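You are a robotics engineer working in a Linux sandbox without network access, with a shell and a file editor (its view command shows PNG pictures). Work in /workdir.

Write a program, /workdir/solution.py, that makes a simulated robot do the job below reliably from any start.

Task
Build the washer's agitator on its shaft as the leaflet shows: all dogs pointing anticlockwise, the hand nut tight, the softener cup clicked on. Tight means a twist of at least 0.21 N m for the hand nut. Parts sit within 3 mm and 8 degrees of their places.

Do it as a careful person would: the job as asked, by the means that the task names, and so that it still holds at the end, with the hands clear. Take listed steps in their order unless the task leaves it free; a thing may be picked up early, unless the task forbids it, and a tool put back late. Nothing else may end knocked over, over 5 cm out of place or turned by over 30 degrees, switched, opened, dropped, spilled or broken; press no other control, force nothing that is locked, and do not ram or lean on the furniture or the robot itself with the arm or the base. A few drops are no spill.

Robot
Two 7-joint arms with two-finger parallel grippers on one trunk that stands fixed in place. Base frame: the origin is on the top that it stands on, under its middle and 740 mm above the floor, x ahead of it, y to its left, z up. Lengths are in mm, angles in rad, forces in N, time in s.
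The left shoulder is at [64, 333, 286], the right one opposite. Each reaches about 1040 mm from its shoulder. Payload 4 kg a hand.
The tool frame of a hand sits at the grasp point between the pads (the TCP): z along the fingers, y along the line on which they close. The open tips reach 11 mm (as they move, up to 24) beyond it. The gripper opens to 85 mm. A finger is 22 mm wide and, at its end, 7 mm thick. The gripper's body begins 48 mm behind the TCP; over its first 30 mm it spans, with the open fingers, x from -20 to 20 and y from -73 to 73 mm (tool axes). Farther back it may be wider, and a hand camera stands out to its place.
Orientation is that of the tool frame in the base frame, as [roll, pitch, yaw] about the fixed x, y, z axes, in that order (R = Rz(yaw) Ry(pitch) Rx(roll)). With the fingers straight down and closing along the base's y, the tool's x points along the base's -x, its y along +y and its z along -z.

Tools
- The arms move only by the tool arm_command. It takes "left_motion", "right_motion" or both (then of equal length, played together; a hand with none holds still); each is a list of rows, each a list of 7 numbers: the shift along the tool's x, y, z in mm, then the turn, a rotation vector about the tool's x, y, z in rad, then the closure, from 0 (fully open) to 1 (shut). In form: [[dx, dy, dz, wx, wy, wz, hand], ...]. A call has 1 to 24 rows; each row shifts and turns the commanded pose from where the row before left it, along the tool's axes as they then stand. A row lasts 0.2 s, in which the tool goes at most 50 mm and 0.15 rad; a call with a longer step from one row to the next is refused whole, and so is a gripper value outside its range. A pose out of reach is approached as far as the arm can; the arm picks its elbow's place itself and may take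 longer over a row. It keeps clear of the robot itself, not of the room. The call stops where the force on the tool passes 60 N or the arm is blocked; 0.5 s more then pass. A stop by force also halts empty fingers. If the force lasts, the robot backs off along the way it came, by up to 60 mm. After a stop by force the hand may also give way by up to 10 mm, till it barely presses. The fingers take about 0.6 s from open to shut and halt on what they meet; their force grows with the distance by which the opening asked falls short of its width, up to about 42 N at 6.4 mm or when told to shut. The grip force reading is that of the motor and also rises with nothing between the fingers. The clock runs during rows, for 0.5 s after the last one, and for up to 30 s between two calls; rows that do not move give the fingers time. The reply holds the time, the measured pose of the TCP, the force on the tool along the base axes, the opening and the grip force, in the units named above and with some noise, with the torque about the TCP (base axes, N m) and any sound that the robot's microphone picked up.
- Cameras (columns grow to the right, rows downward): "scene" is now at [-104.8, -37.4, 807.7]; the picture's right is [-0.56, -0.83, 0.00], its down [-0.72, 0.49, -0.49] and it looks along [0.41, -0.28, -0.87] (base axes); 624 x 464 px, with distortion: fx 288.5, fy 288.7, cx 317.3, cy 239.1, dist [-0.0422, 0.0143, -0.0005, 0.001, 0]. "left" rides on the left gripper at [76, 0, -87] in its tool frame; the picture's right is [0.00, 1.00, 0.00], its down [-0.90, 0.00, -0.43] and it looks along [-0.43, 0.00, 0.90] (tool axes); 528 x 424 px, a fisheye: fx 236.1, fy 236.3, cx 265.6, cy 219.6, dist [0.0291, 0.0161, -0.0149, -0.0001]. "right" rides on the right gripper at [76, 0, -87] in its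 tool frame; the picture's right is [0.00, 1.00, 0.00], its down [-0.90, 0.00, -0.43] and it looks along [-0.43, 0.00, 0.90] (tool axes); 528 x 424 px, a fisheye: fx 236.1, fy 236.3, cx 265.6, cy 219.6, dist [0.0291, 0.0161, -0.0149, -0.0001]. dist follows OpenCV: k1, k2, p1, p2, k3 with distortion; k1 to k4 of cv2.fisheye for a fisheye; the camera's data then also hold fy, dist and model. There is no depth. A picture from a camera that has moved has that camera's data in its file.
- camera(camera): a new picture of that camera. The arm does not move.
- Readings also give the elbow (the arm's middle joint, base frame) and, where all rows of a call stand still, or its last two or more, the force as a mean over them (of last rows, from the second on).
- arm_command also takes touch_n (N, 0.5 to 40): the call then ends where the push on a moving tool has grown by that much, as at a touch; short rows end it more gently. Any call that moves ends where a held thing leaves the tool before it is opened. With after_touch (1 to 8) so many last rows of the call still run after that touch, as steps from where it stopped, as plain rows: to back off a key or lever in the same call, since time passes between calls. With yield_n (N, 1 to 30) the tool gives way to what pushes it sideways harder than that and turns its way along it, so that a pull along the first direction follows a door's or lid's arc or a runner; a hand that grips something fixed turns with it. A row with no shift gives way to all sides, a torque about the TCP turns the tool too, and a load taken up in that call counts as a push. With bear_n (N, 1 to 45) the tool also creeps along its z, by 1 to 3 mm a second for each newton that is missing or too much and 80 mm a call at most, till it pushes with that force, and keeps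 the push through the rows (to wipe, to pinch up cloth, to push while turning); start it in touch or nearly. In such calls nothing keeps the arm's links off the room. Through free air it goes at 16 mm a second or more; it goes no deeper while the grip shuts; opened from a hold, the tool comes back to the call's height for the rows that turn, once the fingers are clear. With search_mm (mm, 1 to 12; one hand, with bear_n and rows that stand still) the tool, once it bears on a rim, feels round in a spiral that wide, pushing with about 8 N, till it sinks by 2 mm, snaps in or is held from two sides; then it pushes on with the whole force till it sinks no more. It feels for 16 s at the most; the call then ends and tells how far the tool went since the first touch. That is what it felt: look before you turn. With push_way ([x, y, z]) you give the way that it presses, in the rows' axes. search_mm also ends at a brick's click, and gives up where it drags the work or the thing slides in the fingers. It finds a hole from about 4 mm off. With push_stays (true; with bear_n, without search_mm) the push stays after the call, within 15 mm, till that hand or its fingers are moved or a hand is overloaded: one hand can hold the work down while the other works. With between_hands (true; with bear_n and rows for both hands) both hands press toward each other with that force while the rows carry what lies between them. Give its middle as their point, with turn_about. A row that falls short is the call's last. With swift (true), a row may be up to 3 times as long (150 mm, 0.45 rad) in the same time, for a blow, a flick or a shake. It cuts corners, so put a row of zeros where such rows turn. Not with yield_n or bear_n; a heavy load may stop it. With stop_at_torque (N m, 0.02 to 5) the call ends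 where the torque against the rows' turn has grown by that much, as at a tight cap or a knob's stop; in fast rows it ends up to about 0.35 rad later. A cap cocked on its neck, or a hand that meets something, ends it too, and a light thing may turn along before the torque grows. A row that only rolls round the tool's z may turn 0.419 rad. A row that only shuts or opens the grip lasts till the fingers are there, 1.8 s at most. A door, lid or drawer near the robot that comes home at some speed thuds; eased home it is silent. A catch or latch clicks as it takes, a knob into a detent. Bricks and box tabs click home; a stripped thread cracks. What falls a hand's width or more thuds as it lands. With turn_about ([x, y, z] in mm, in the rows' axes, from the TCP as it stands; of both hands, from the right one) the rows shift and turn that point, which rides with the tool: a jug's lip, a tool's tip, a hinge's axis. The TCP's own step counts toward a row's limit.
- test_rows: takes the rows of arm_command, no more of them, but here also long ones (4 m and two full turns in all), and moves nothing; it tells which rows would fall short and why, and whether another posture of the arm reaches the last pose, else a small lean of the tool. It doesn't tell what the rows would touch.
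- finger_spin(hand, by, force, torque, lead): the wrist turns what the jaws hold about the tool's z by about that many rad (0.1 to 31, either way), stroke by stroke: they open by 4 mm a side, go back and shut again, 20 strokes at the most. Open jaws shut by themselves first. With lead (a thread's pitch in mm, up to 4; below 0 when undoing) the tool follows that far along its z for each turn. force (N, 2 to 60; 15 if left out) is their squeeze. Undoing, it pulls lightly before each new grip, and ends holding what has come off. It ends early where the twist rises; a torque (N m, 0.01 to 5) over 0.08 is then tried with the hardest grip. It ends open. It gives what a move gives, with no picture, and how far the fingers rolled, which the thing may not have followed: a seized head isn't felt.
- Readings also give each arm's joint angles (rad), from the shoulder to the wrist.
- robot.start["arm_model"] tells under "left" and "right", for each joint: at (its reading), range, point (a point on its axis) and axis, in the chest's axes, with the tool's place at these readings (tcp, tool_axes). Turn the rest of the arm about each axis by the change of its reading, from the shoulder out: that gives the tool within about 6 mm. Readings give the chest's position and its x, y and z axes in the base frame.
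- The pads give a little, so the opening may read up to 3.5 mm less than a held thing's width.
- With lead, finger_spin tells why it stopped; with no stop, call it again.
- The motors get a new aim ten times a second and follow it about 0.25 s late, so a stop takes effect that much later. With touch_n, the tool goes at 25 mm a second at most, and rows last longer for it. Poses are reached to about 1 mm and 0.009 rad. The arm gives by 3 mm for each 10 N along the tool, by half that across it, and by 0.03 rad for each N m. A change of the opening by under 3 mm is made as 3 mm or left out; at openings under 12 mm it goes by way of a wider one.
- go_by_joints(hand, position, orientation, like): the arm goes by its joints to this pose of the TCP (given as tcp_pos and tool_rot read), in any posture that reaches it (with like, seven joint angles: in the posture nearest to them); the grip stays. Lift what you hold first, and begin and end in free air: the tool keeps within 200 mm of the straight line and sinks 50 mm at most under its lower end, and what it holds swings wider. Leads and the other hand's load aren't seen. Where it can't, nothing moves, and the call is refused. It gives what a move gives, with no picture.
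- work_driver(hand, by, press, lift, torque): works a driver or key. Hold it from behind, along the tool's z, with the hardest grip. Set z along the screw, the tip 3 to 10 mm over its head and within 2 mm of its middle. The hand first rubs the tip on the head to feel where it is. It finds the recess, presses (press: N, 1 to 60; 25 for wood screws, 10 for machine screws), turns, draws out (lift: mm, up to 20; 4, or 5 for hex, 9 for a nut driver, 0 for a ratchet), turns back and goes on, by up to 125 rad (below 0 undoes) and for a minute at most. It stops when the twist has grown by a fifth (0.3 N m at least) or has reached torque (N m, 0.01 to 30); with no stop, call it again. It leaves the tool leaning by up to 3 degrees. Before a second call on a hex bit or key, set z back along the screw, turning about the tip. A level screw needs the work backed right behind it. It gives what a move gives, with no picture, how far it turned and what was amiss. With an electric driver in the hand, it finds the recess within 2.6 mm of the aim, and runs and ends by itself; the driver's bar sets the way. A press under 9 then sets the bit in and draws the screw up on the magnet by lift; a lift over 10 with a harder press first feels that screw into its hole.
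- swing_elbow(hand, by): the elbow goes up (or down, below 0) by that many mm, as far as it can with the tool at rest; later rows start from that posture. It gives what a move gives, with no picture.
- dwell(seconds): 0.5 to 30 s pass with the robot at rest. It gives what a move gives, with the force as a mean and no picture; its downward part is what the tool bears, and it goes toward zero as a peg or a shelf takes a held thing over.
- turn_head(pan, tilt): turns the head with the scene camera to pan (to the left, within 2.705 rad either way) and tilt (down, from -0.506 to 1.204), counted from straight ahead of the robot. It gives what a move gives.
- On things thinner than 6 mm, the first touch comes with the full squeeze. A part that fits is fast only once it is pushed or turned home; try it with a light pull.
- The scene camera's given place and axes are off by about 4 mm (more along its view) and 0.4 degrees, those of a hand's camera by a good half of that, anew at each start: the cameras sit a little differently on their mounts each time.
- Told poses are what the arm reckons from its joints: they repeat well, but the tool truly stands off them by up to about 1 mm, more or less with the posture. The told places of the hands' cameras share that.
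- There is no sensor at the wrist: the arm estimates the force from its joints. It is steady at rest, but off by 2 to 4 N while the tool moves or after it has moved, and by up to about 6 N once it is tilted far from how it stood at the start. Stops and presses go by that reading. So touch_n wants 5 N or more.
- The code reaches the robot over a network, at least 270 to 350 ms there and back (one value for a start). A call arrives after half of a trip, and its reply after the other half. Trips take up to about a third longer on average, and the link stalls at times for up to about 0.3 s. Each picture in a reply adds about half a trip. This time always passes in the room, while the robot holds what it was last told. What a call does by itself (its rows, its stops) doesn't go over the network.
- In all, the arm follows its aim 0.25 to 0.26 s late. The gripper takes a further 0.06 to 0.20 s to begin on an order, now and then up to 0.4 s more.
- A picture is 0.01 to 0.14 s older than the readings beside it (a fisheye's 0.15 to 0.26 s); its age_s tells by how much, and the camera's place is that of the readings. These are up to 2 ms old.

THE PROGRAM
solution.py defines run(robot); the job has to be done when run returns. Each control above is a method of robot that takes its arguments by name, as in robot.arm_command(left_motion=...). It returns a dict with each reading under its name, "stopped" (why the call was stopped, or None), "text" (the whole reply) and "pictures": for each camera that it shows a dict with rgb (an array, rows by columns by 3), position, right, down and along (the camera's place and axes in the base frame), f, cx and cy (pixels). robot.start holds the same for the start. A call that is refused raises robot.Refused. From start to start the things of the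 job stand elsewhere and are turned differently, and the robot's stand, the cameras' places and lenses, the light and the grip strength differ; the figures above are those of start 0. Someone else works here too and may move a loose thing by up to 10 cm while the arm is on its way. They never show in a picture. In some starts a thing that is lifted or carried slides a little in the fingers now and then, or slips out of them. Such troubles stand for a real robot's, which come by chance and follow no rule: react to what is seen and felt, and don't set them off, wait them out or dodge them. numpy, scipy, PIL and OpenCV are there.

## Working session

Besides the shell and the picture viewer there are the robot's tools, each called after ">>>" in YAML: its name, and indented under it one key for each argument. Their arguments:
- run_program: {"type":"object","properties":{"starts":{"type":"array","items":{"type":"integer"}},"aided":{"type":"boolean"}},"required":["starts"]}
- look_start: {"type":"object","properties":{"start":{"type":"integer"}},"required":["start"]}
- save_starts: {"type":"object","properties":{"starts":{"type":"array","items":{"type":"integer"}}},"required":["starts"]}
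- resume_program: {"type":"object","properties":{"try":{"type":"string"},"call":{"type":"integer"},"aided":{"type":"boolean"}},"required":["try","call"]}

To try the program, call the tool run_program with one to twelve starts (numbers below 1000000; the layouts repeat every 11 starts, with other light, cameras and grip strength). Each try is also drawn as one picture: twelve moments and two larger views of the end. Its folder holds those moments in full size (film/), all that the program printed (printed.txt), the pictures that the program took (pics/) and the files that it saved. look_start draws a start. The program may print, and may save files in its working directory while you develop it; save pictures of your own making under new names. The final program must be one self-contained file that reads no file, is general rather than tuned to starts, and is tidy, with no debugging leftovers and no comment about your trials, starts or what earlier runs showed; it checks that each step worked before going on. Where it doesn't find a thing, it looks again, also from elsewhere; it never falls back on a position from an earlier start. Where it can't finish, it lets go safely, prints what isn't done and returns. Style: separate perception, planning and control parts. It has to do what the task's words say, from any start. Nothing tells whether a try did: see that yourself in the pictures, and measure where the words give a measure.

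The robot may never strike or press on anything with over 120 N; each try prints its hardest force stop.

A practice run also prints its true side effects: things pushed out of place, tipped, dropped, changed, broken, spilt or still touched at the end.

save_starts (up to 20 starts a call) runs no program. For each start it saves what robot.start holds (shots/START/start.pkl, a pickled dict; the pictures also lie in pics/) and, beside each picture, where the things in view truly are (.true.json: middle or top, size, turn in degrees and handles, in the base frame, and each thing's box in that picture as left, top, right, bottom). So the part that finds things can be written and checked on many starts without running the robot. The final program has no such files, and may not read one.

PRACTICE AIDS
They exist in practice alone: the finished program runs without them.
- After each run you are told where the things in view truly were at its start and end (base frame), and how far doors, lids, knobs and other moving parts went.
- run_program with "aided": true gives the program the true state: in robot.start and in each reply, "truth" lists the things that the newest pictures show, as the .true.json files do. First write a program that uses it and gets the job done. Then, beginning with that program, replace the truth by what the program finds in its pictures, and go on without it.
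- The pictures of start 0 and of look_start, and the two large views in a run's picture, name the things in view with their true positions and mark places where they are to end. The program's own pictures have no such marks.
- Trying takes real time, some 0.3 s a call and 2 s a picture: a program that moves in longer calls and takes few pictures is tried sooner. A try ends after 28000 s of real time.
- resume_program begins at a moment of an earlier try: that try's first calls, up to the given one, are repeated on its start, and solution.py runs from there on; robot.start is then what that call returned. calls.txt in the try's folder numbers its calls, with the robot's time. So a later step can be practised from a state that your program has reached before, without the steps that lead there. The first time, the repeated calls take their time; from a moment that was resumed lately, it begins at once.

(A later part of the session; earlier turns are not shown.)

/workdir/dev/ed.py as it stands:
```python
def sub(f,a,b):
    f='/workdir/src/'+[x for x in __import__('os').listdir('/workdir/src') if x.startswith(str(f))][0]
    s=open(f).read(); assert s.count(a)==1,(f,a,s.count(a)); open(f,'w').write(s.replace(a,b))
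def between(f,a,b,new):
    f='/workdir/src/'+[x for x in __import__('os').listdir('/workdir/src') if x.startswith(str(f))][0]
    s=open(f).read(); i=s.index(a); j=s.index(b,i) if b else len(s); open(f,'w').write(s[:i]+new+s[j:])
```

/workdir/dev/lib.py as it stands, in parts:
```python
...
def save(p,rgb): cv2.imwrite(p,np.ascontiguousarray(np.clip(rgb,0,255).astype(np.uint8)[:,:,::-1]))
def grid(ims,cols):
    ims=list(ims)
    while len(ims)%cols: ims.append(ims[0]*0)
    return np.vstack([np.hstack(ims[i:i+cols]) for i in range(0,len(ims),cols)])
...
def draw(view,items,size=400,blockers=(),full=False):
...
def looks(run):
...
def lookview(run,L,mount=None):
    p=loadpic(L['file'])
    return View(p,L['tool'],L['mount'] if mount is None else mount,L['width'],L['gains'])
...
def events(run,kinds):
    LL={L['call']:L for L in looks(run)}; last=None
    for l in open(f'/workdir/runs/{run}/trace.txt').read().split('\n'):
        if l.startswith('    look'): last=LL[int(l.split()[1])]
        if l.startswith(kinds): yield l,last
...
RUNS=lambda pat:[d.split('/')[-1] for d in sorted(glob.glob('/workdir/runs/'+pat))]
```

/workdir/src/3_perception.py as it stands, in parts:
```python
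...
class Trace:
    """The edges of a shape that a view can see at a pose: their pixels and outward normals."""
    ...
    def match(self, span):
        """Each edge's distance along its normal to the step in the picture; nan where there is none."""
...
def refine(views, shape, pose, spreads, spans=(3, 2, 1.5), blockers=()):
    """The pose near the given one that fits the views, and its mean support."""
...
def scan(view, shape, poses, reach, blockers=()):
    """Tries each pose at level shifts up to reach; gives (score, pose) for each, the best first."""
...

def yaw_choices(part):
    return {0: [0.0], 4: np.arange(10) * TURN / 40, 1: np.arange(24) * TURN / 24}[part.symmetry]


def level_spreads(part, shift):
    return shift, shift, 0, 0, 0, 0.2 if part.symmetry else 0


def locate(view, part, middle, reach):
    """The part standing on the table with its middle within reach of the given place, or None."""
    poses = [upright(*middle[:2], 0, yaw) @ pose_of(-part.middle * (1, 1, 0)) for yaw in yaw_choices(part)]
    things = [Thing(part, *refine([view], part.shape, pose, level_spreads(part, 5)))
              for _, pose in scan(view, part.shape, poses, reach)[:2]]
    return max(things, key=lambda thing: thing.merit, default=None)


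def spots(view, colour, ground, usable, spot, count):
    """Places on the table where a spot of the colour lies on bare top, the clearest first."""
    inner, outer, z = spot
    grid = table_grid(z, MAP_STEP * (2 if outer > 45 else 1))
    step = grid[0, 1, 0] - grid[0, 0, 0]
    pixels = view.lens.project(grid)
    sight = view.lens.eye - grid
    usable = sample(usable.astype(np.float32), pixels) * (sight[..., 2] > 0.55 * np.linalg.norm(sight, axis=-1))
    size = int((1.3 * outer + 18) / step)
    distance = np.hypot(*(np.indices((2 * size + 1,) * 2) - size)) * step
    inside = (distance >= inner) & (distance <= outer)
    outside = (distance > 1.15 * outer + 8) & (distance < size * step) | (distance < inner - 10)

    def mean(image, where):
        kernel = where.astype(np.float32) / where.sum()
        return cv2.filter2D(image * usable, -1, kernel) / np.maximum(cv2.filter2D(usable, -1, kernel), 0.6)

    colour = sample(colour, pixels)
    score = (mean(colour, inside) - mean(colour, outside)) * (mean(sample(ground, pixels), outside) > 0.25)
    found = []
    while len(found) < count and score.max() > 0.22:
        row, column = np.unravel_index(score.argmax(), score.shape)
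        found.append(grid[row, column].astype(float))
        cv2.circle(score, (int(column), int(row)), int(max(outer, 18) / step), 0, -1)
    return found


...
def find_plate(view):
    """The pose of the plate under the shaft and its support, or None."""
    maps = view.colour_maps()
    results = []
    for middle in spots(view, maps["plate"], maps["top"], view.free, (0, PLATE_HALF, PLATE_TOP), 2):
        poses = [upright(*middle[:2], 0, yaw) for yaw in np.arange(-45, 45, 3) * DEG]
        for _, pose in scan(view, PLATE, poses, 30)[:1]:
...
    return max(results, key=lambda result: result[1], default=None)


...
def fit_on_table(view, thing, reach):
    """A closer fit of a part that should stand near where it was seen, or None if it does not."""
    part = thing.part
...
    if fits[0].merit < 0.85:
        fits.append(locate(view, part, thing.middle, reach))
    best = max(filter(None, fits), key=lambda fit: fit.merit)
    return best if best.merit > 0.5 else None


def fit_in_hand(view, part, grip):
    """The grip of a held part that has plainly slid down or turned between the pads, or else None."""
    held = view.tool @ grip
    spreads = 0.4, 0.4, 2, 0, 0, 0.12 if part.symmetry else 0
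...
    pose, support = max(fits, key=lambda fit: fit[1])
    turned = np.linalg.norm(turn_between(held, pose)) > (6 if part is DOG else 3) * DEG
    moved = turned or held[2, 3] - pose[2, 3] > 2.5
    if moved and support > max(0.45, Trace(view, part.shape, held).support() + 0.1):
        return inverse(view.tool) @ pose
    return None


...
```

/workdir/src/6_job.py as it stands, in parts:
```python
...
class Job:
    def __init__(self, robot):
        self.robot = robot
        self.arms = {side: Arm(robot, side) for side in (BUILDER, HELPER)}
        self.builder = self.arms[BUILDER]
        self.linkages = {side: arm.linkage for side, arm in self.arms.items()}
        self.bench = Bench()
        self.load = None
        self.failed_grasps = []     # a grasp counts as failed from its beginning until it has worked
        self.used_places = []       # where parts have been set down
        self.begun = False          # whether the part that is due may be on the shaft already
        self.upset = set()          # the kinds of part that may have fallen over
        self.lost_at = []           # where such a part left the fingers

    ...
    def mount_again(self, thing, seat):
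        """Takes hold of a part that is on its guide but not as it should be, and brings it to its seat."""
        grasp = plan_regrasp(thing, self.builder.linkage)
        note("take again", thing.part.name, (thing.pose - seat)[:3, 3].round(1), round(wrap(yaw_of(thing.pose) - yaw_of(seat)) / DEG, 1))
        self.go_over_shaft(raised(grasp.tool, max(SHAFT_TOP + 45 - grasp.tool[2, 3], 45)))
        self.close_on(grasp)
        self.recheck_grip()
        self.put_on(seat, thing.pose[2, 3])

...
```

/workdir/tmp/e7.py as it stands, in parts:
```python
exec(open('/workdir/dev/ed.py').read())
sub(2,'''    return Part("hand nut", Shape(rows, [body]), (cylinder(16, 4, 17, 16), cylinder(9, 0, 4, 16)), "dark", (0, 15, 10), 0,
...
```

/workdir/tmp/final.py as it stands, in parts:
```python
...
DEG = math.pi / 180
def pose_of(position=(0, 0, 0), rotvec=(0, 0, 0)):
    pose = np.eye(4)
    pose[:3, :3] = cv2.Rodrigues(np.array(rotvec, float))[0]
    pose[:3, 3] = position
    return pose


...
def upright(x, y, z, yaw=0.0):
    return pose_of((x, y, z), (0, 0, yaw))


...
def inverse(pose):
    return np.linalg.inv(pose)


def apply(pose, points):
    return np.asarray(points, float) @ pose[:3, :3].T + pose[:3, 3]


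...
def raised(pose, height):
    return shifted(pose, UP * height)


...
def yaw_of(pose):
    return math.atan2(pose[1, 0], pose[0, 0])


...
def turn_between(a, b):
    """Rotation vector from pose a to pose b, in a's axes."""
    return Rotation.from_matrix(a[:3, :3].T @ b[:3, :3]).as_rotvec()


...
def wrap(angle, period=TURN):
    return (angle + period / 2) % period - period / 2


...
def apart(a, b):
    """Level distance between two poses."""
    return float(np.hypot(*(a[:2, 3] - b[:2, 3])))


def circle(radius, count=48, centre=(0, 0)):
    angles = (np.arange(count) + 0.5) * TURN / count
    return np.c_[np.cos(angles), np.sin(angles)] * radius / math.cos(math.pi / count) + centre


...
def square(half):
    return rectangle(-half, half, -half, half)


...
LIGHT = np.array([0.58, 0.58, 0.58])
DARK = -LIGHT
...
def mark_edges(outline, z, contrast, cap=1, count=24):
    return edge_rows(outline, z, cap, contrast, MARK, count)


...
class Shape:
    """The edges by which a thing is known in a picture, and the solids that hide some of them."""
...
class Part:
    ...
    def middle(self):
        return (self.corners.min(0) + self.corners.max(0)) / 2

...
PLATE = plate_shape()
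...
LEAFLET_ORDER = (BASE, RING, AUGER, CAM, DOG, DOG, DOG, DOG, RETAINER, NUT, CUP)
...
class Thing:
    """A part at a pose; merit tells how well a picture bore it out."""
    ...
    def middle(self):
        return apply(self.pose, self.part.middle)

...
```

```bash
cd /workdir; cat > tmp/t90.py <<'E'
exec(open('/workdir/dev/lib.py').read())
import re, multiprocessing as mp
PN={p.name:p for p in LEAFLET_ORDER}
def one(run):
    out=[]
    LL=looks(run); idx={L['call']:i for i,L in enumerate(LL)}
    for l,L in events(run,('grip ',)):
        m=re.match(r'grip ([a-z ]+) \[(.*?)\] (\S+) (\S+) moved',l); part=PN[m[1]]
        v=lookview(run,L); w=lookview(run,LL[idx[L['call']]-1])
        g=pose_of([float(x) for x in m[2].split()],(0,0,0))@upright(0,0,0,float(m[3])*DEG)@pose_of(rotvec=(np.pi,0,0))
        p=v.tool@g; p=upright(*p[:2,3],0,yaw_of(p))
        a=locate(w,part,apply(p,part.middle),8)
        if not a: continue
        b=fit_on_table(v,a,8)
        if not b: out.append((part.name,run,*[np.nan]*9)); continue
        sp=list(level_spreads(part,3)); sp[2]=1
        d,ds=refine([v],part.shape,a.pose,sp,spans=(4,2.5,1.5))
        R=v.tool[:3,:3].T
        out.append((part.name,run,b.merit,ds,*(R@(d-b.pose)[:3,3]),*(R@(b.pose-a.pose)[:3,3])[:2],wrap(yaw_of(d)-yaw_of(a.pose))/DEG,(inverse(v.tool)@d)[1,3]))
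    return out
runs=[r for p in ('038_*','041_*','043_*','048_*') for r in RUNS(p)]
with mp.Pool(2) as P: R=sum(P.map(one,runs),[])
np.set_printoptions(precision=2,suppress=True,linewidth=200)
print('merit, zfree merit, zfree-fixed xyz(tool), fixed-lastlook xy, dyaw, y')
for n in PN:
    A=np.array([r[2:] for r in R if r[0]==n]); print(n,len(A),np.isnan(A[:,0]).sum()); print(' mean',np.nanmean(A,0)); print(' std ',np.nanstd(A,0)); print(' min ',np.nanmin(A,0)); print(' max ',np.nanmax(A,0))
E
OMP_NUM_THREADS=1 python3 tmp/t90.py
```

```text
merit, zfree merit, zfree-fixed xyz(tool), fixed-lastlook xy, dyaw, y
vaned base 37 0
 mean [ 0.78  0.8   0.08  0.02 -0.71 -0.11  0.07  0.07  0.05]
 std  [0.04 0.02 0.28 0.11 0.41 0.38 0.27 1.3  0.34]
 min  [ 0.68  0.74 -0.51 -0.3  -1.51 -0.78 -0.68 -2.58 -0.49]
 max  [0.83 0.83 0.63 0.37 0.08 0.74 0.63 3.47 0.79]
thrust ring 36 0
 mean [ 0.85  0.87  0.05 -0.01 -0.1  -0.39  0.17  0.    0.17]
 std  [0.09 0.07 0.14 0.03 0.33 0.15 0.31 0.   0.17]
 min  [ 0.65  0.71 -0.17 -0.15 -0.97 -0.73 -0.57  0.   -0.22]
 max  [ 0.98  0.99  0.45  0.03  0.54 -0.06  1.05  0.    0.5 ]
auger 36 0
 mean [  0.79   0.82   0.24   0.24  -0.43  -0.52  -0.04   0.   -24.61]
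 std  [ 0.05  0.04  0.19  0.45  0.29  0.52  0.47  0.   36.91]
 min  [  0.68   0.72  -0.03  -0.87  -1.1   -1.26  -1.04   0.   -44.97]
 max  [ 0.94  0.95  0.9   1.25  0.07  1.11  1.49  0.   44.98]
drive cam 36 0
 mean [ 0.74  0.79  0.33 -0.02 -0.64 -0.36 -0.06  0.98  0.  ]
 std  [0.07 0.06 0.18 0.1  0.35 0.15 0.4  0.42 0.18]
 min  [ 0.6   0.67 -0.12 -0.39 -1.39 -0.71 -0.78 -0.11 -0.35]
 max  [0.87 0.9  0.71 0.19 0.19 0.02 0.86 2.   0.34]
dog 146 0
 mean [ 0.81  0.81 -0.18 -0.    0.27 -0.27  0.05 -0.02 -0.  ]
 std  [0.12 0.12 0.09 0.04 0.13 0.29 0.31 0.89 0.18]
 min  [ 0.55  0.57 -0.47 -0.17 -0.04 -1.13 -0.84 -2.6  -0.46]
 max  [1.   1.   0.03 0.28 0.66 0.47 1.08 3.29 0.46]
retainer 39 0
 mean [ 0.91  0.92  0.12  0.01 -0.26 -0.43 -0.14  0.   -0.07]
 std  [0.05 0.05 0.12 0.04 0.26 0.24 0.33 0.   0.19]
 min  [ 0.75  0.77 -0.21 -0.11 -0.83 -1.07 -0.95  0.   -0.51]
 max  [ 1.    1.    0.36  0.11  0.36 -0.04  0.5   0.    0.31]
hand nut 37 0
 mean [ 0.96  0.98 -0.32 -0.    0.43 -0.42 -0.05  0.    0.05]
 std  [0.06 0.03 0.21 0.02 0.28 0.26 0.32 0.   0.18]
 min  [ 0.76  0.88 -1.   -0.09 -0.08 -1.07 -0.72  0.   -0.25]
 max  [1.   1.   0.06 0.03 1.19 0.18 0.71 0.   0.4 ]
softener cup 37 0
 mean [ 0.7   0.85  0.15 -0.03 -0.89  0.12  0.02  0.    0.02]
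 std  [0.11 0.01 0.07 0.05 0.46 0.24 0.29 0.   0.21]
 min  [ 0.51  0.82 -0.06 -0.17 -1.56 -0.29 -0.79  0.   -0.31]
 max  [0.87 0.88 0.24 0.1  0.28 0.78 0.62 0.   0.46]
```

```bash
cd /workdir; cat > tmp/e.py <<'E'
exec(open('/workdir/dev/ed.py').read())
between(3,"def level_spreads(","def spots(",'''def fit_standing(view, part, pose, spans=(3, 2, 1.5)):
    """The part upright on the table near a pose. Height and tilt are left a little loose, for the arm's own errors."""
    pose, support = refine([view], part.shape, pose, (4, 4, 1, 0.01, 0.01, 0.2 if part.symmetry else 0), spans)
    return Thing(part, on_table(pose), support)


def locate(view, part, middle, reach):
    """The part standing on the table with its middle within reach of the given place, or None."""
    poses = [upright(*middle[:2], 0, yaw) @ pose_of(-part.middle * (1, 1, 0)) for yaw in yaw_choices(part)]
    things = [fit_standing(view, part, pose) for _, pose in scan(view, part.shape, poses, reach)[:2]]
    return max(things, key=lambda thing: thing.merit, default=None)


''')
sub(3,'''def yaw_choices(part):''','''def on_table(pose):
    return upright(*pose[:2, 3], 0, yaw_of(pose))


def yaw_choices(part):''')
sub(3,"fits = [Thing(part, *refine([view], part.shape, thing.pose, level_spreads(part, 3), spans=(4, 2.5, 1.5)))]","fits = [fit_standing(view, part, thing.pose, (4, 2.5, 1.5))]")
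sub(3,'''            results.append(refine([view], PLATE, pose, (8, 8, 0, 0, 0, 0.05), spans=(6, 4, 2)))
''','''            pose, support = refine([view], PLATE, pose, (8, 8, 5, 0.007, 0.007, 0.05), spans=(8, 6, 4, 2))
            results.append((on_table(pose), support))
''')
sub(3,'''    fits = [refine([view], part.shape, raised(held, -drop), spreads) for drop in range(0, 13, 3)]
''','''    fits = [refine([view], part.shape, held @ upright(0, 0, -drop, turn * DEG), spreads)
            for drop in range(0, 13, 3) for turn in ((0, -14, 14) if part.symmetry else (0,))]
''')
E
python3 tmp/e.py; OMP_NUM_THREADS=1 python3 tmp/t89.py 2>&1 | cut -c1-45
cat > tmp/t91.py <<'E'
exec(open('/workdir/dev/lib.py').read())
import re, multiprocessing as mp
PN={p.name:p for p in LEAFLET_ORDER}
def one(run):
    out=[]; LL=looks(run)
    pl=[]
    for L in LL[:3]:
        f=find_plate(lookview(run,L)); pl.append(round(f[1],2) if f and apart(f[0],upright(200,-250,0))<12 else -(f[1] if f else 0))
    g=None
    for l,L in events(run,('grip ','recheck','take again','set down')):
        if l.startswith('grip'):
            m=re.match(r'grip ([a-z ]+) \[(.*?)\] (\S+) (\S+) moved',l); part=PN[m[1]]
            g=pose_of([float(x) for x in m[2].split()],(0,0,0))@upright(0,0,0,float(m[3])*DEG)@pose_of(rotvec=(np.pi,0,0))
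        elif l.startswith('recheck') and g is not None:
            if part.symmetry:
                n=fit_in_hand(lookview(run,L),part,g)
                if n is not None or 'None' not in l: out.append((run,part.name,l[8:].replace('array',''),None if n is None else ((n-g)[:3,3].round(1),(turn_between(g,n)/DEG).round(1)[2])))
            g=None
        else: g=None
    return pl,out
runs=[r for p in ('038_*','041_*','043_*','048_*') for r in RUNS(p)]
with mp.Pool(2) as P: R=P.map(one,runs)
A=np.array([r[0] for r in R]); print(np.sort(A,0)[:5],np.median(A,0))
for r in R:
    for o in r[1]: print(*o)
E
OMP_NUM_THREADS=1 python3 tmp/t91.py
```

```text
vaned base 43
 mean [-0.28  0.99 -0.09  0.82 -0.21  0.99 -0
 std  [0.82 0.01 0.7  0.01 0.4  0.03 0.49 0.0
 min  [-1.73  0.98 -1.53  0.79 -0.96  0.88 -1
 max  [1.32 1.   1.48 0.84 0.83 1.   0.85 0.8
drive cam 45
 mean [-0.01  0.98  0.76  0.79 -0.43  0.98  0
 std  [0.35 0.01 0.45 0.06 0.37 0.03 0.45 0.0
 min  [-0.7   0.96 -0.12  0.68 -1.49  0.88 -0
 max  [0.75 1.   1.78 0.89 0.32 1.   1.78 0.9
[[0.84 0.71 0.73]
 [0.84 0.74 0.76]
 [0.84 0.74 0.76]
 [0.84 0.78 0.77]
 [0.84 0.78 0.77]] [0.89  0.835 0.82 ]
038_start56 vaned base (([0.2, 0. , 5.1]), ([-0. ,  0. , -0.6])) (array([0.2, 0. , 5.4]), np.float64(-0.6))
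038_start60 dog (([-0.1,  0.1, -0.3]), ([ -0. ,   0. , -10.8])) (array([-0.3,  0.1,  0.2]), np.float64(-11.4))
038_start63 vaned base (([-0.4, -0.2,  6.6]), ([ 0. , -0. ,  1.8])) (array([-0.5, -0.3,  6.2]), np.float64(1.8))
038_start64 vaned base None (array([ 0.5, -0.5, -1.5]), np.float64(3.5))
041_start66 dog None (array([-0.2, -0.2,  0.1]), np.float64(14.3))
041_start72 dog (([-0. ,  0.1, -0.1]), ([  0.,  -0., -12.])) (array([-0.2,  0. ,  0.3]), np.float64(-12.4))
041_start72 dog (([-0.1,  0.1,  0.1]), ([  0. ,  -0. , -11.5])) (array([-0.1,  0.1,  0.1]), np.float64(-11.4))
041_start74 dog (([0.1, 0.1, 3.3]), ([-0. , -0. , -5.2])) (array([0.1, 0.1, 3.3]), np.float64(-5.1))
041_start74 dog (([ 0. ,  0.1, -1. ]), ([-0., -0.,  8.])) (array([-0. ,  0.1, -0.8]), np.float64(15.5))
041_start75 vaned base None (array([ 0. , -0.1, -1.3]), np.float64(12.9))
041_start76 vaned base None (array([ 0.3,  0. , -1.5]), np.float64(3.6))
041_start76 dog None (array([-0.2,  0.1, -0.3]), np.float64(15.5))
041_start77 dog None (array([-0.1,  0.1, -0.1]), np.float64(16.2))
041_start77 dog None (array([-0.2,  0.1,  1.6]), np.float64(15.6))
043_start66 drive cam None (array([ 0.5, -0. ,  0.9]), np.float64(4.0))
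043_start72 drive cam (([ 0.4, -0. ,  4.3]), ([ 0. ,  0. , -1.1])) (array([ 0.4, -0. ,  4.4]), np.float64(-2.3))
043_start72 dog None (array([-0.2,  0. ,  0.5]), np.float64(14.6))
048_start79 dog None (array([-0.3,  0.1,  0.1]), np.float64(13.6))
048_start80 vaned base None (array([0.7, 0.1, 0.1]), np.float64(17.4))
048_start80 dog (([-0. ,  0.1, -1. ]), ([-0. ,  0. ,  6.4])) (array([-0.2,  0.1, -0.1]), np.float64(10.8))
048_start86 dog (([-0.1,  0.1,  0.5]), ([ -0. ,  -0. , -10.2])) (array([-0.1,  0.1,  0.5]), np.float64(-10.2))
048_start88 vaned base None (array([ 0.1,  0.2, -1.4]), np.float64(15.4))
```

```bash
cd /workdir; for r in 048_start80 041_start75 038_start64 041_start76; do grep -h 'vaned base' runs/$r/trace.txt | grep -v '^map' | cut -c1-120; done; grep -h 'drive cam' runs/043_start66/trace.txt | grep -v '^map' | cut -c1-120; cat > tmp/t92.py <<'E'
exec(open('/workdir/dev/lib.py').read())
import re
PN={p.name:p for p in LEAFLET_ORDER}
ims=[]
for run,name in (('048_start80','vaned base'),('041_start75','vaned base'),('038_start64','vaned base'),('043_start66','drive cam')):
    g=None; part=PN[name]
    sq=Shape(mark_edges(square(6.3),part.height,DARK,count=32)+mark_edges(circle(14),part.height,LIGHT,count=2))
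    for l,L in events(run,('grip '+name,'recheck')):
        if l.startswith('grip'):
            m=re.match(r'grip ([a-z ]+) \[(.*?)\] (\S+) (\S+) moved',l)
            g=pose_of([float(x) for x in m[2].split()],(0,0,0))@upright(0,0,0,float(m[3])*DEG)@pose_of(rotvec=(np.pi,0,0)); v0=lookview(run,L)
        elif g is not None:
            v=lookview(run,L); n=fit_in_hand(v,part,g)
            ims+=[draw(v0,[(sq,v0.tool@g)],300),draw(v,[(sq,v.tool@g)],300),draw(v,[(sq,v.tool@n)],300),draw(v,[(part.shape,v.tool@n)],300)]
            print([round(Trace(v,part.shape,v.tool@x).support(),2) for x in (g,n)]); break
save('/workdir/tmp/a.png',grid(ims,4))
E
python3 tmp/t92.py
```

```text
approach vaned base right [ 164.9 -662.2  174.3] -75 0 43 0.0 True
grip vaned base [1.400e-01 3.600e-01 1.742e+02] -110.3 0.74 moved [-0.4  -0.02]
lowered vaned base [-0.4 -0.4 -0.4] 11.6 True
confirm vaned base 1 (array([-0.5,  0.3,  0.2]), -0.1, 0.84, 180)
approach vaned base right [ 165.3 -526.8  174.3] -60 0 43 0.0 True
grip vaned base [-1.40e-01  4.40e-01  1.74e+02] -134.9 0.72 moved [-0.07 -0.4 ]
lowered vaned base [  1.5   0.2 181.3] 193.3 False
lowered vaned base [ 0.3 -1.1  2.5] 14.5 True
confirm vaned base [0.4 0.1 0.7] 1.9 0.83
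approach vaned base right [ 165.3 -526.4  174.3] -60 0 43 0.0 True
grip vaned base [2.000e-02 1.150e+00 1.736e+02] -55.6 0.76 moved [-0.29 -0.65]
lowered vaned base [ 0.  -1.  -0.4] 11.6 True
confirm vaned base [0.3 0.3 1.5] 0.9 0.84
approach vaned base right [ 188.6 -578.3  174.3] -60 0 43 0.0 True
grip vaned base [-1.400e-01 -4.000e-02  1.739e+02] -134.2 0.68 moved [-0.15  0.4 ]
lowered vaned base [-0.3 -1.4 -0.3] 11.7 True
confirm vaned base [ 0.3 -0.   0.1] 0.1 0.83
approach drive cam right [322.4 -45.9  37.7] 45 0 24 0.0 True
grip drive cam [-4.40e-01 -3.00e-02  3.73e+01] 37.4 0.78 moved [-0.01 -0.5 ]
lowered drive cam [-0.2 -0.2  1.7] 178.7 False
confirm drive cam 1 (array([-0.1, -0.1,  0.4]), 1.3, 0.85, 0)
[0.35, 0.76]
[0.64, 0.81]
[0.46, 0.8]
[0.39, 0.72]
```

View /workdir/tmp/a.png

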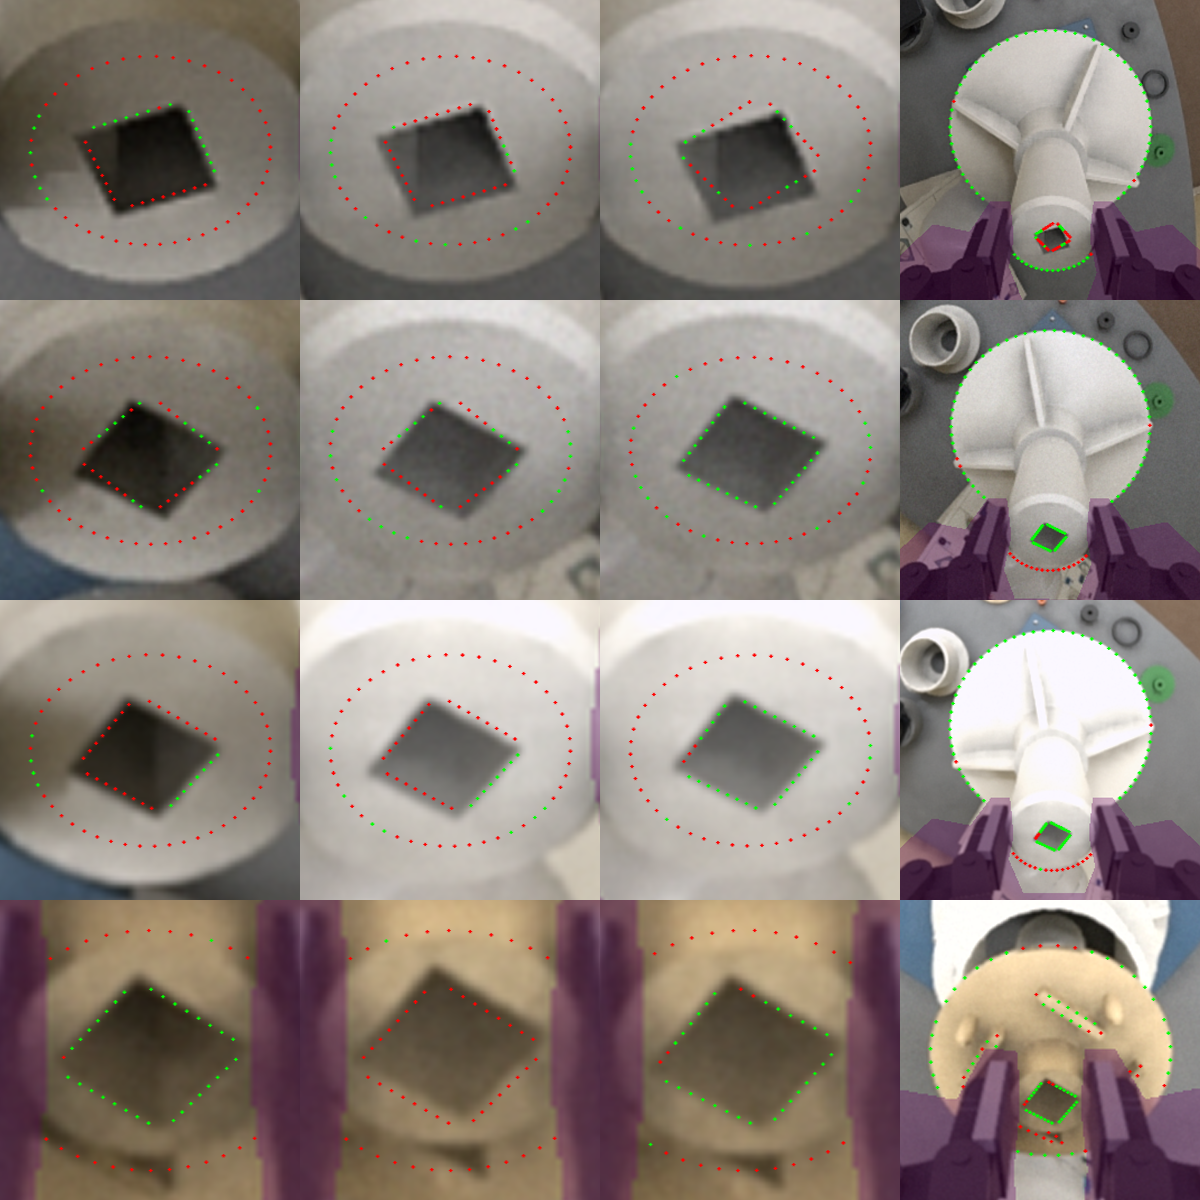

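```bash
cd /workdir; ls; wc -l src/*; cat src/1_geometry.py src/2_parts.py
```

```text
dev
pics
runs
shots
solution.py
src
start0
tmp
   28 src/0_debug.py
  153 src/1_geometry.py
  299 src/2_parts.py
  535 src/3_perception.py
  341 src/4_planning.py
  126 src/5_control.py
  567 src/6_job.py
 2049 total
"""Builds the washer's agitator on its shaft, in the leaflet's order.

The file has six sections: geometry, the parts' shapes, perception, planning, control and the job.
Lengths are in mm and angles in rad. A pose is a 4 x 4 matrix, in the base frame unless named otherwise.
"""
import collections
import functools
import itertools
import math
from dataclasses import dataclass

import cv2
import numpy as np
from scipy import ndimage
from scipy.spatial import ConvexHull
from scipy.spatial.transform import Rotation

# ======================================================================================================
# Geometry
# ======================================================================================================

UP = np.array([0.0, 0.0, 1.0])
TURN = 2 * math.pi
DEG = math.pi / 180


def pose_of(position=(0, 0, 0), rotvec=(0, 0, 0)):
    pose = np.eye(4)
    pose[:3, :3] = cv2.Rodrigues(np.array(rotvec, float))[0]
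    pose[:3, 3] = position
    return pose


def pose_from_axes(position, axes):
    """The pose whose x, y and z axes are the given three, squared up."""
    u, _, vt = np.linalg.svd(np.array(axes, float).T)
    pose = pose_of(position)
    pose[:3, :3] = u @ vt
    return pose


def upright(x, y, z, yaw=0.0):
    return pose_of((x, y, z), (0, 0, yaw))


def tool_down(position, heading, lean=0.0):
    """Fingers down and the camera toward heading; a lean swings the wrist toward the camera's side."""
    return upright(*position, heading) @ pose_of(rotvec=(math.pi, 0, 0)) @ pose_of(rotvec=(0, -lean, 0))


def inverse(pose):
    return np.linalg.inv(pose)


def apply(pose, points):
    return np.asarray(points, float) @ pose[:3, :3].T + pose[:3, 3]


def shifted(pose, shift):
    return pose_of(shift) @ pose


def raised(pose, height):
    return shifted(pose, UP * height)


def nudged(pose, change, about):
    """pose after a shift change[:3] and a turn change[3:], both taken in the frame about."""
    return about @ pose_of(change[:3], change[3:6]) @ inverse(about) @ pose


def yaw_of(pose):
    return math.atan2(pose[1, 0], pose[0, 0])


def lean_of(tool):
    return -math.asin(tool[2, 0])


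def tilt_of(pose):
    return math.acos(np.clip(pose[2, 2], -1, 1))


def turn_between(a, b):
    """Rotation vector from pose a to pose b, in a's axes."""
    return Rotation.from_matrix(a[:3, :3].T @ b[:3, :3]).as_rotvec()


def steps_between(a, b, length, angle=0.14):
    """Evenly spaced poses on the straight way from a to b, the last being b."""
    shift, turn = b[:3, 3] - a[:3, 3], turn_between(a, b)
    count = max(1, math.ceil(np.linalg.norm(shift) / length), math.ceil(np.linalg.norm(turn) / angle))
    return [shifted(a, share * shift) @ pose_of(rotvec=share * turn) for share in np.arange(1, count + 1) / count]


def wrap(angle, period=TURN):
    return (angle + period / 2) % period - period / 2


def direction(angle):
    return np.array([math.cos(angle), math.sin(angle), 0.0])


def apart(a, b):
    """Level distance between two poses."""
    return float(np.hypot(*(a[:2, 3] - b[:2, 3])))


def circle(radius, count=48, centre=(0, 0)):
    angles = (np.arange(count) + 0.5) * TURN / count
    return np.c_[np.cos(angles), np.sin(angles)] * radius / math.cos(math.pi / count) + centre


def rectangle(x0, x1, y0, y1):
    return np.array([[x1, y0], [x1, y1], [x0, y1], [x0, y0]], float)


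def square(half):
    return rectangle(-half, half, -half, half)


def side_normals(outline):
    """Outward normals of an anticlockwise outline's sides."""
    sides = np.roll(outline, -1, axis=0) - outline
    return np.c_[sides[:, 1], -sides[:, 0], np.zeros(len(sides))] / np.linalg.norm(sides, axis=1)[:, None]


class Prism:
    """A convex outline drawn out along z."""

    def __init__(self, outline, low, high):
        self.outline, self.low, self.high = outline, low, high
        walls = side_normals(outline)
        self.normals = np.vstack([walls, UP, -UP])
        self.offsets = np.r_[(walls[:, :2] * outline).sum(1), high, -low]
        self.corners = np.vstack([np.c_[outline, np.full(len(outline), z)] for z in (low, high)])

    def gaps(self, points):
        return (points @ self.normals.T - self.offsets).max(1)

    def crossed(self, eye, points, inset=0.4):
        """Whether each line from eye through a point meets the prism, and whether it does so first."""
        rate = (points - eye) @ self.normals.T
        rate[np.abs(rate) < 1e-9] = 1e-9
        at = (self.offsets - inset - self.normals @ eye) / rate
        enters = np.where(rate < 0, at, 0).max(1)
        met = enters < np.where(rate > 0, at, np.inf).min(1)
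        return met, met & (enters < 1)


def cylinder(radius, low, high, count=48):
    return Prism(circle(radius, count), low, high)


# ======================================================================================================
# The parts' shapes. Each has its origin under the middle of its bore.
# ======================================================================================================

# How the colour changes from outside an edge to inside it, as weights on red, green and blue.
LIGHT = np.array([0.58, 0.58, 0.58])
DARK = -LIGHT
BLUE = np.array([-0.7, 0.0, 0.7])
GREEN = np.array([-0.41, 0.82, -0.41])
ORANGE = np.array([0.8, -0.1, -0.6])
TAN = np.array([0.7, 0.1, -0.7])

# An OUTLINE shows against the background only, a LIP wherever it is a skyline, a MARK on its face.
OUTLINE, LIP, MARK = range(3)


def edge_rows(outline, z, cap, contrast, rule, count=56, wall=1):
    """Samples along an outline at height z: point, tangent, the two faces' normals, contrast, rule."""
    sides = np.roll(outline, -1, axis=0) - outline
    lengths = np.linalg.norm(sides, axis=1)
    rows = []
    for corner, side, length, normal in zip(outline, sides, lengths, side_normals(outline)):
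        samples = max(1, round(count * length / lengths.sum()))
        margin = 0.08 if samples > 2 else 0.0
        for share in margin + (1 - 2 * margin) * (np.arange(samples) + 0.5) / samples:
            rows.append([*(corner + share * side), z, *side / length, 0, *UP * cap, *normal * wall,
                         *contrast, rule])
    return rows


def outline_edges(prism, contrast, count=56):
    rows = edge_rows(prism.outline, prism.high, 1, contrast, OUTLINE, count)
    rows += edge_rows(prism.outline, prism.low, -1, contrast, OUTLINE, count)
    walls = side_normals(prism.outline)
    height = prism.high - prism.low
    samples = int(np.clip(height / np.ptp(prism.outline) * 12, 0, 8))
    for corner, before, after in zip(prism.outline, np.roll(walls, 1, axis=0), walls):
        for share in (np.arange(samples) + 0.5) / max(samples, 1):
            rows.append([*corner, prism.low + share * height, *UP, *before, *after, *contrast, OUTLINE])
    return rows


def mark_edges(outline, z, contrast, cap=1, count=24):
    return edge_rows(outline, z, cap, contrast, MARK, count)


def bore_edges(radius, low, high, contrast):
    return (edge_rows(circle(radius), high, 1, contrast, LIP, wall=-1)
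            + edge_rows(circle(radius), low, -1, contrast, LIP, wall=-1))


class Shape:
    """The edges by which a thing is known in a picture, and the solids that hide some of them."""

    def __init__(self, rows, solids=()):
        table = np.array(rows, float)
        self.points, self.tangents, self.face_a, self.face_b, self.contrast = (
            table[:, i:i + 3] for i in range(0, 15, 3))
        self.rule = table[:, 15]
        self.outward = self.face_b + self.face_a * (self.rule != MARK)[:, None]
        self.solids = solids

    def seen_from(self, eye):
        sight = eye - self.points
        front_a, front_b = (sight * self.face_a).sum(1), (sight * self.face_b).sum(1)
        facing = front_a > 0.2 * np.linalg.norm(sight, axis=1)
        seen = np.flatnonzero(np.where(self.rule == MARK, facing, front_a * front_b < 0))
        for solid in self.solids:
            backed, hidden = solid.crossed(eye, self.points[seen])
            seen = seen[~np.where(self.rule[seen] == OUTLINE, backed, hidden)]
        return seen


@dataclass(frozen=True)
class Pinch:
    """A way to hold a part so as to move it or to turn it over."""
    point: tuple                    # between the pads
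    width: float
    line: tuple = None              # on which the pads close; with none, any that is square to the part's axis
    slant: float = 35 * DEG         # how far from level that line may be
    underside: tuple = (0, 0, -1)   # the side that the part is to be set down on; with none, the one it lay on
    cost: float = 0.0
    give: float = 4.0               # by how much the pads may end up closer than the width


@dataclass(frozen=True, eq=False)
class Part:
    name: str
    shape: Shape
    bulk: tuple         # prisms that enclose it
    colour: str
    spot: tuple         # as a spot in a picture: inner radius, outer radius, height
    symmetry: int       # like positions in a full turn; 0 for a round part
    width: float        # between the pads
    opening: float      # of the fingers on the way to it
    tips: tuple         # heights of the finger tips on it, the best first
    entry: float        # its height where it meets its guide
    guided: float       # the height under which its guide holds it
    seat: float         # its height in the finished agitator
    pinches: tuple      # for moving it about or standing it up
    rim: float = 0.0    # distance of the grip from its axis
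    face: Shape = None  # what shows best on the shaft, if not its whole shape

    @property
    def least_merit(self):
        """Shadows and print can look like a dark part, so it has to fit better."""
        return 0.75 if self.colour == "dark" else 0.55

    @property
    def corners(self):
        return np.vstack([prism.corners for prism in self.bulk])

    @property
    def height(self):
        return max(prism.high for prism in self.bulk)

    @property
    def radius(self):
        return float(np.hypot(*self.corners[:, :2].T).max())

    @property
    def filling(self):
        """Points throughout its bulk."""
        return np.vstack([self.corners * (share, share, 1) for share in (0, 0.35, 0.7, 1)])

    @property
    def middle(self):
        return (self.corners.min(0) + self.corners.max(0)) / 2

    def resting_faces(self):
        """Outward normals of the faces on which it can lie."""
        planes = ConvexHull(self.corners - self.middle).equations
        normals, offsets = planes[:, :3], planes[:, 3]
        feet = -normals * offsets[:, None]
        return normals[(feet @ normals.T + offsets).max(1) < 1e-6]


PLATE_HALF, PLATE_TOP = 125.0, 12.0
SHOULDER, SHAFT_TOP = 193.5, 231.0
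PIN_CIRCLE, PIN_TOP = 31.2, 199.0
THREAD_PITCH, THREAD_START = 1.25, 225.4


def plate_shape():
    slab = Prism(square(PLATE_HALF - 0.3), 0, PLATE_TOP - 0.3)
    rows = outline_edges(slab, BLUE, 100)
    for corner in square(110):
        rows += mark_edges(circle(4.3, 10, corner), PLATE_TOP + 0.5, -BLUE, count=10)
    return Shape(rows, [slab])


def base_part():
    skirt, column = cylinder(105.2, 0, 4, 72), cylinder(21.5, 4, 165)
    rows = outline_edges(skirt, LIGHT) + outline_edges(column, LIGHT)
    rows += mark_edges(square(6.3), 165, DARK, count=32) + mark_edges(square(6.3), 0, DARK, -1)
    bulk = tuple(cylinder(radius, 0, top, 16) for radius, top in ((105, 6), (76, 12), (52, 25), (35, 80), (22, 165)))
    diagonals = np.array([[[1, 1], [-1, 1]], [[1, -1], [1, 1]]]) / math.sqrt(2)
    bulk += tuple(Prism(rectangle(-reach, reach, -4, 4) @ turn, 0, top)
                  for reach, top in ((101, 45), (78, 60), (55, 72)) for turn in diagonals)
    return Part("vaned base", Shape(rows, [skirt, column, cylinder(70, 4, 45, 16)]), bulk, "white", (0, 100, 8), 4,
                width=43, opening=66, tips=(152,), entry=SHAFT_TOP, guided=25, seat=PLATE_TOP,
                pinches=(Pinch((0, 0, 150), 43),))


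def ring_part():
    rows = outline_edges(cylinder(29, 0, 8), DARK) + bore_edges(22.7, 0, 8, DARK)
    return Part("thrust ring", Shape(rows), (cylinder(29, 0, 8, 16),), "dark", (22, 30, 4), 0,
                width=57, opening=72, tips=(2,), entry=177, guided=173, seat=89, pinches=(Pinch((0, 0, 4), 57),))


def auger_part():
    drum, flight = cylinder(46.8, 0, 94), cylinder(63, 8, 68, 24)
    rows = outline_edges(drum, LIGHT) + mark_edges(circle(46.7), 94, LIGHT) + mark_edges(circle(42.8), 94, DARK)
    return Part("auger", Shape(rows, [drum, flight]), (cylinder(64, 0, 70, 16), cylinder(47, 0, 94, 16)),
                "white", (36, 58, 70), 0, width=4.5, opening=20, tips=(76,), entry=177, guided=106, seat=97,
                pinches=(Pinch((0, 0, 84), 4.5),), rim=44.7)


def cam_part():
    disc, hub = cylinder(41.3, 0, 5.8), cylinder(12, 5.8, 24.5)
    rows = outline_edges(disc, TAN) + outline_edges(hub, TAN)
    rows += mark_edges(square(6.3), 24.5, DARK, count=32) + mark_edges(square(6.3), 0, DARK, -1)
    rib = rectangle(20.8, 24, -4, 19.6)
    for _ in range(4):
        rib = rib[:, ::-1] * (-1, 1)
        rows += mark_edges(rib, 10.8, LIGHT, count=14)
    return Part("drive cam", Shape(rows, [disc, hub]), (cylinder(41.3, 0, 6, 16), cylinder(34, 0, 24.5, 16)),
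                "tan", (0, 40, 6), 4, width=24, opening=35, tips=(13.5,), entry=SHAFT_TOP, guided=189, seat=177,
                pinches=(Pinch((0, 0, 20), 24),))


def dog_part():
    head = [6.55 * direction(angle)[:2] for angle in np.linspace(166 * DEG, 369 * DEG, 15)]
    body = Prism(np.array(head + [(3.0, 21.1), (-2.1, 18.0)]), 0, 18)
    rows = outline_edges(body, ORANGE)
    rows += mark_edges(circle(2.8, 16), 18, DARK, count=16) + mark_edges(circle(3.8, 16), 0, DARK, -1, 16)
    face = Shape(mark_edges(body.outline, 18, ORANGE, count=56) + mark_edges(circle(2.8, 16), 18, DARK, count=16))
    # Lying on its front, a dog has its tip on the table, out of the pads' reach: it goes on its back first.
    lengthwise, back = ((1, 7.3, 9), 27.5, (0.14, 0.99, 0), 12 * DEG), (-0.97, 0.25, 0)
    pinches = (Pinch((0, 0, 9), 13, (1, 0, 0)), Pinch(*lengthwise), Pinch(*lengthwise, back, 25),
               Pinch((0, 3, 9), 18, (0, 0, 1), underside=back, cost=25))
    return Part("dog", Shape(rows, [body]), (body,), "orange", (0, 9, 10), 1,
                width=13, opening=25, tips=(10, 13.5), entry=PIN_TOP, guided=191, seat=183, face=face,
                pinches=pinches)


def retainer_part():
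    disc, hub = cylinder(37.9, 0, 3.5), cylinder(12, 3.5, 16)
    rows = outline_edges(disc, GREEN) + outline_edges(hub, GREEN)
    rows += mark_edges(circle(4.4, 20), 16, DARK, count=20) + mark_edges(circle(4.4, 20), 0, DARK, -1, 20)
    return Part("retainer", Shape(rows, [disc, hub]), (cylinder(38, 0, 4, 16), cylinder(12, 0, 16, 16)),
                "green", (0, 36, 4), 0, width=24, opening=38, tips=(5.5,), entry=SHAFT_TOP, guided=211, seat=201.5,
                pinches=(Pinch((0, 0, 11), 24), Pinch((0, 0, 1.8), 75.5)))


def nut_part():
    body = cylinder(16, 4, 17)
    rows = outline_edges(body, DARK) + mark_edges(circle(4.4, 20), 17, DARK, count=20)
    rows += mark_edges(circle(9), 4, TAN, -1)
    return Part("hand nut", Shape(rows, [body]), (cylinder(16, 4, 17, 16), cylinder(9, 0, 4, 16)),
                "dark", (0, 15, 10), 0, width=31, opening=46, tips=(4, 8), entry=SHAFT_TOP, guided=227.5, seat=217.5,
                pinches=(Pinch((0, 0, 10.5), 31), Pinch((0, 0, 8.5), 17, (0, 0, 1), underside=None, cost=25)))


def cup_part():
    wall, knob = cylinder(51, 0, 77.5), cylinder(18, 77.5, 97)
    rows = outline_edges(wall, BLUE) + outline_edges(knob, BLUE)
    rows += mark_edges(circle(47.8), 77.5, DARK) + mark_edges(circle(16.3), 97, LIGHT)
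    return Part("softener cup", Shape(rows, [wall, knob]), (cylinder(51, 0, 78, 16), cylinder(18, 0, 97, 16)),
                "blue", (0, 48, 45), 0, width=36, opening=52, tips=(76,), entry=191, guided=188, seat=184,
                pinches=(Pinch((0, 0, 88), 36),))


PLATE = plate_shape()
SHAFT = Shape(mark_edges(square(6), SHOULDER, -BLUE, count=32))
BASE, RING, AUGER, CAM = base_part(), ring_part(), auger_part(), cam_part()
DOG, RETAINER, NUT, CUP = dog_part(), retainer_part(), nut_part(), cup_part()
LEAFLET_ORDER = (BASE, RING, AUGER, CAM, DOG, DOG, DOG, DOG, RETAINER, NUT, CUP)


@dataclass(eq=False)
class Thing:
    """A part at a pose; merit tells how well a picture bore it out."""
    part: Part
    pose: np.ndarray
    merit: float = 1.0
    seen_from: float = 0.0      # the camera's distance

    @property
    def credit(self):
        return self.merit - self.seen_from / 1000

    @property
    def middle(self):
        return apply(self.pose, self.part.middle)

    @property
    def bottom(self):
        return float(apply(self.pose, self.part.corners)[:, 2].min())

    @property
    def standing(self):
        """Whether it is the right way up on the bare table."""
        return bool(tilt_of(self.pose) < DEG and abs(self.pose[2, 3]) < 0.5)

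    def blocks(self):
        return [apply(self.pose, prism.corners) for prism in self.part.bulk]

    def overlaps(self, other):
        """Whether the two would take up the same piece of the table."""
        outlines = [cv2.convexHull(np.vstack(thing.blocks())[:, :2].astype(np.float32)) for thing in (self, other)]
        return cv2.intersectConvexConvex(*outlines)[0] > 0.2 * min(map(cv2.contourArea, outlines))


def finger_reach(width):
    """How far the finger tips stand beyond the TCP at an opening."""
    return math.sqrt(57.5 ** 2 - (width / 2 - 5.7) ** 2) - 33.0


def hand_blocks(width):
    """The fingers, their links and the palm as convex blocks of corners in the tool frame."""
    pad, tip = width / 2, finger_reach(width)
    finger = (11, [(pad, tip), (pad + 7, tip), (pad + 14, tip - 38), (pad, tip - 38)])
    links = (19, [(pad - 1, tip - 38), (pad + 24, tip - 32), (pad + 36, -50), (45, -80), (4, -56)])
    blocks = [np.array([(x, side * y, z) for x in (-half, half) for y, z in profile])
              for half, profile in (finger, links) for side in (-1, 1)]
    return blocks + [Prism(rectangle(-20, 20, -40, 40), -80, -48).corners]


CAMERA_PLACE = 76, 0, -87
WRIST = 310.0       # from the TCP back to the joint where the hand bends
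ARM_FOOT = {"left": (60.0, 330.0), "right": (60.0, -330.0)}
ROBOT_BLOCKS = [prism.corners for prism in (
    cylinder(52, 0, 70, 16), Prism(rectangle(-125, 73, -29, 29), 0, 116), Prism(rectangle(-125, 22, -28, 28), 0, 700),
    *(Prism(circle(50, 16, foot), 0, 240) for foot in ARM_FOOT.values()),
    *(Prism(circle(70, 16, foot), 235, 335) for foot in ARM_FOOT.values()))]
```

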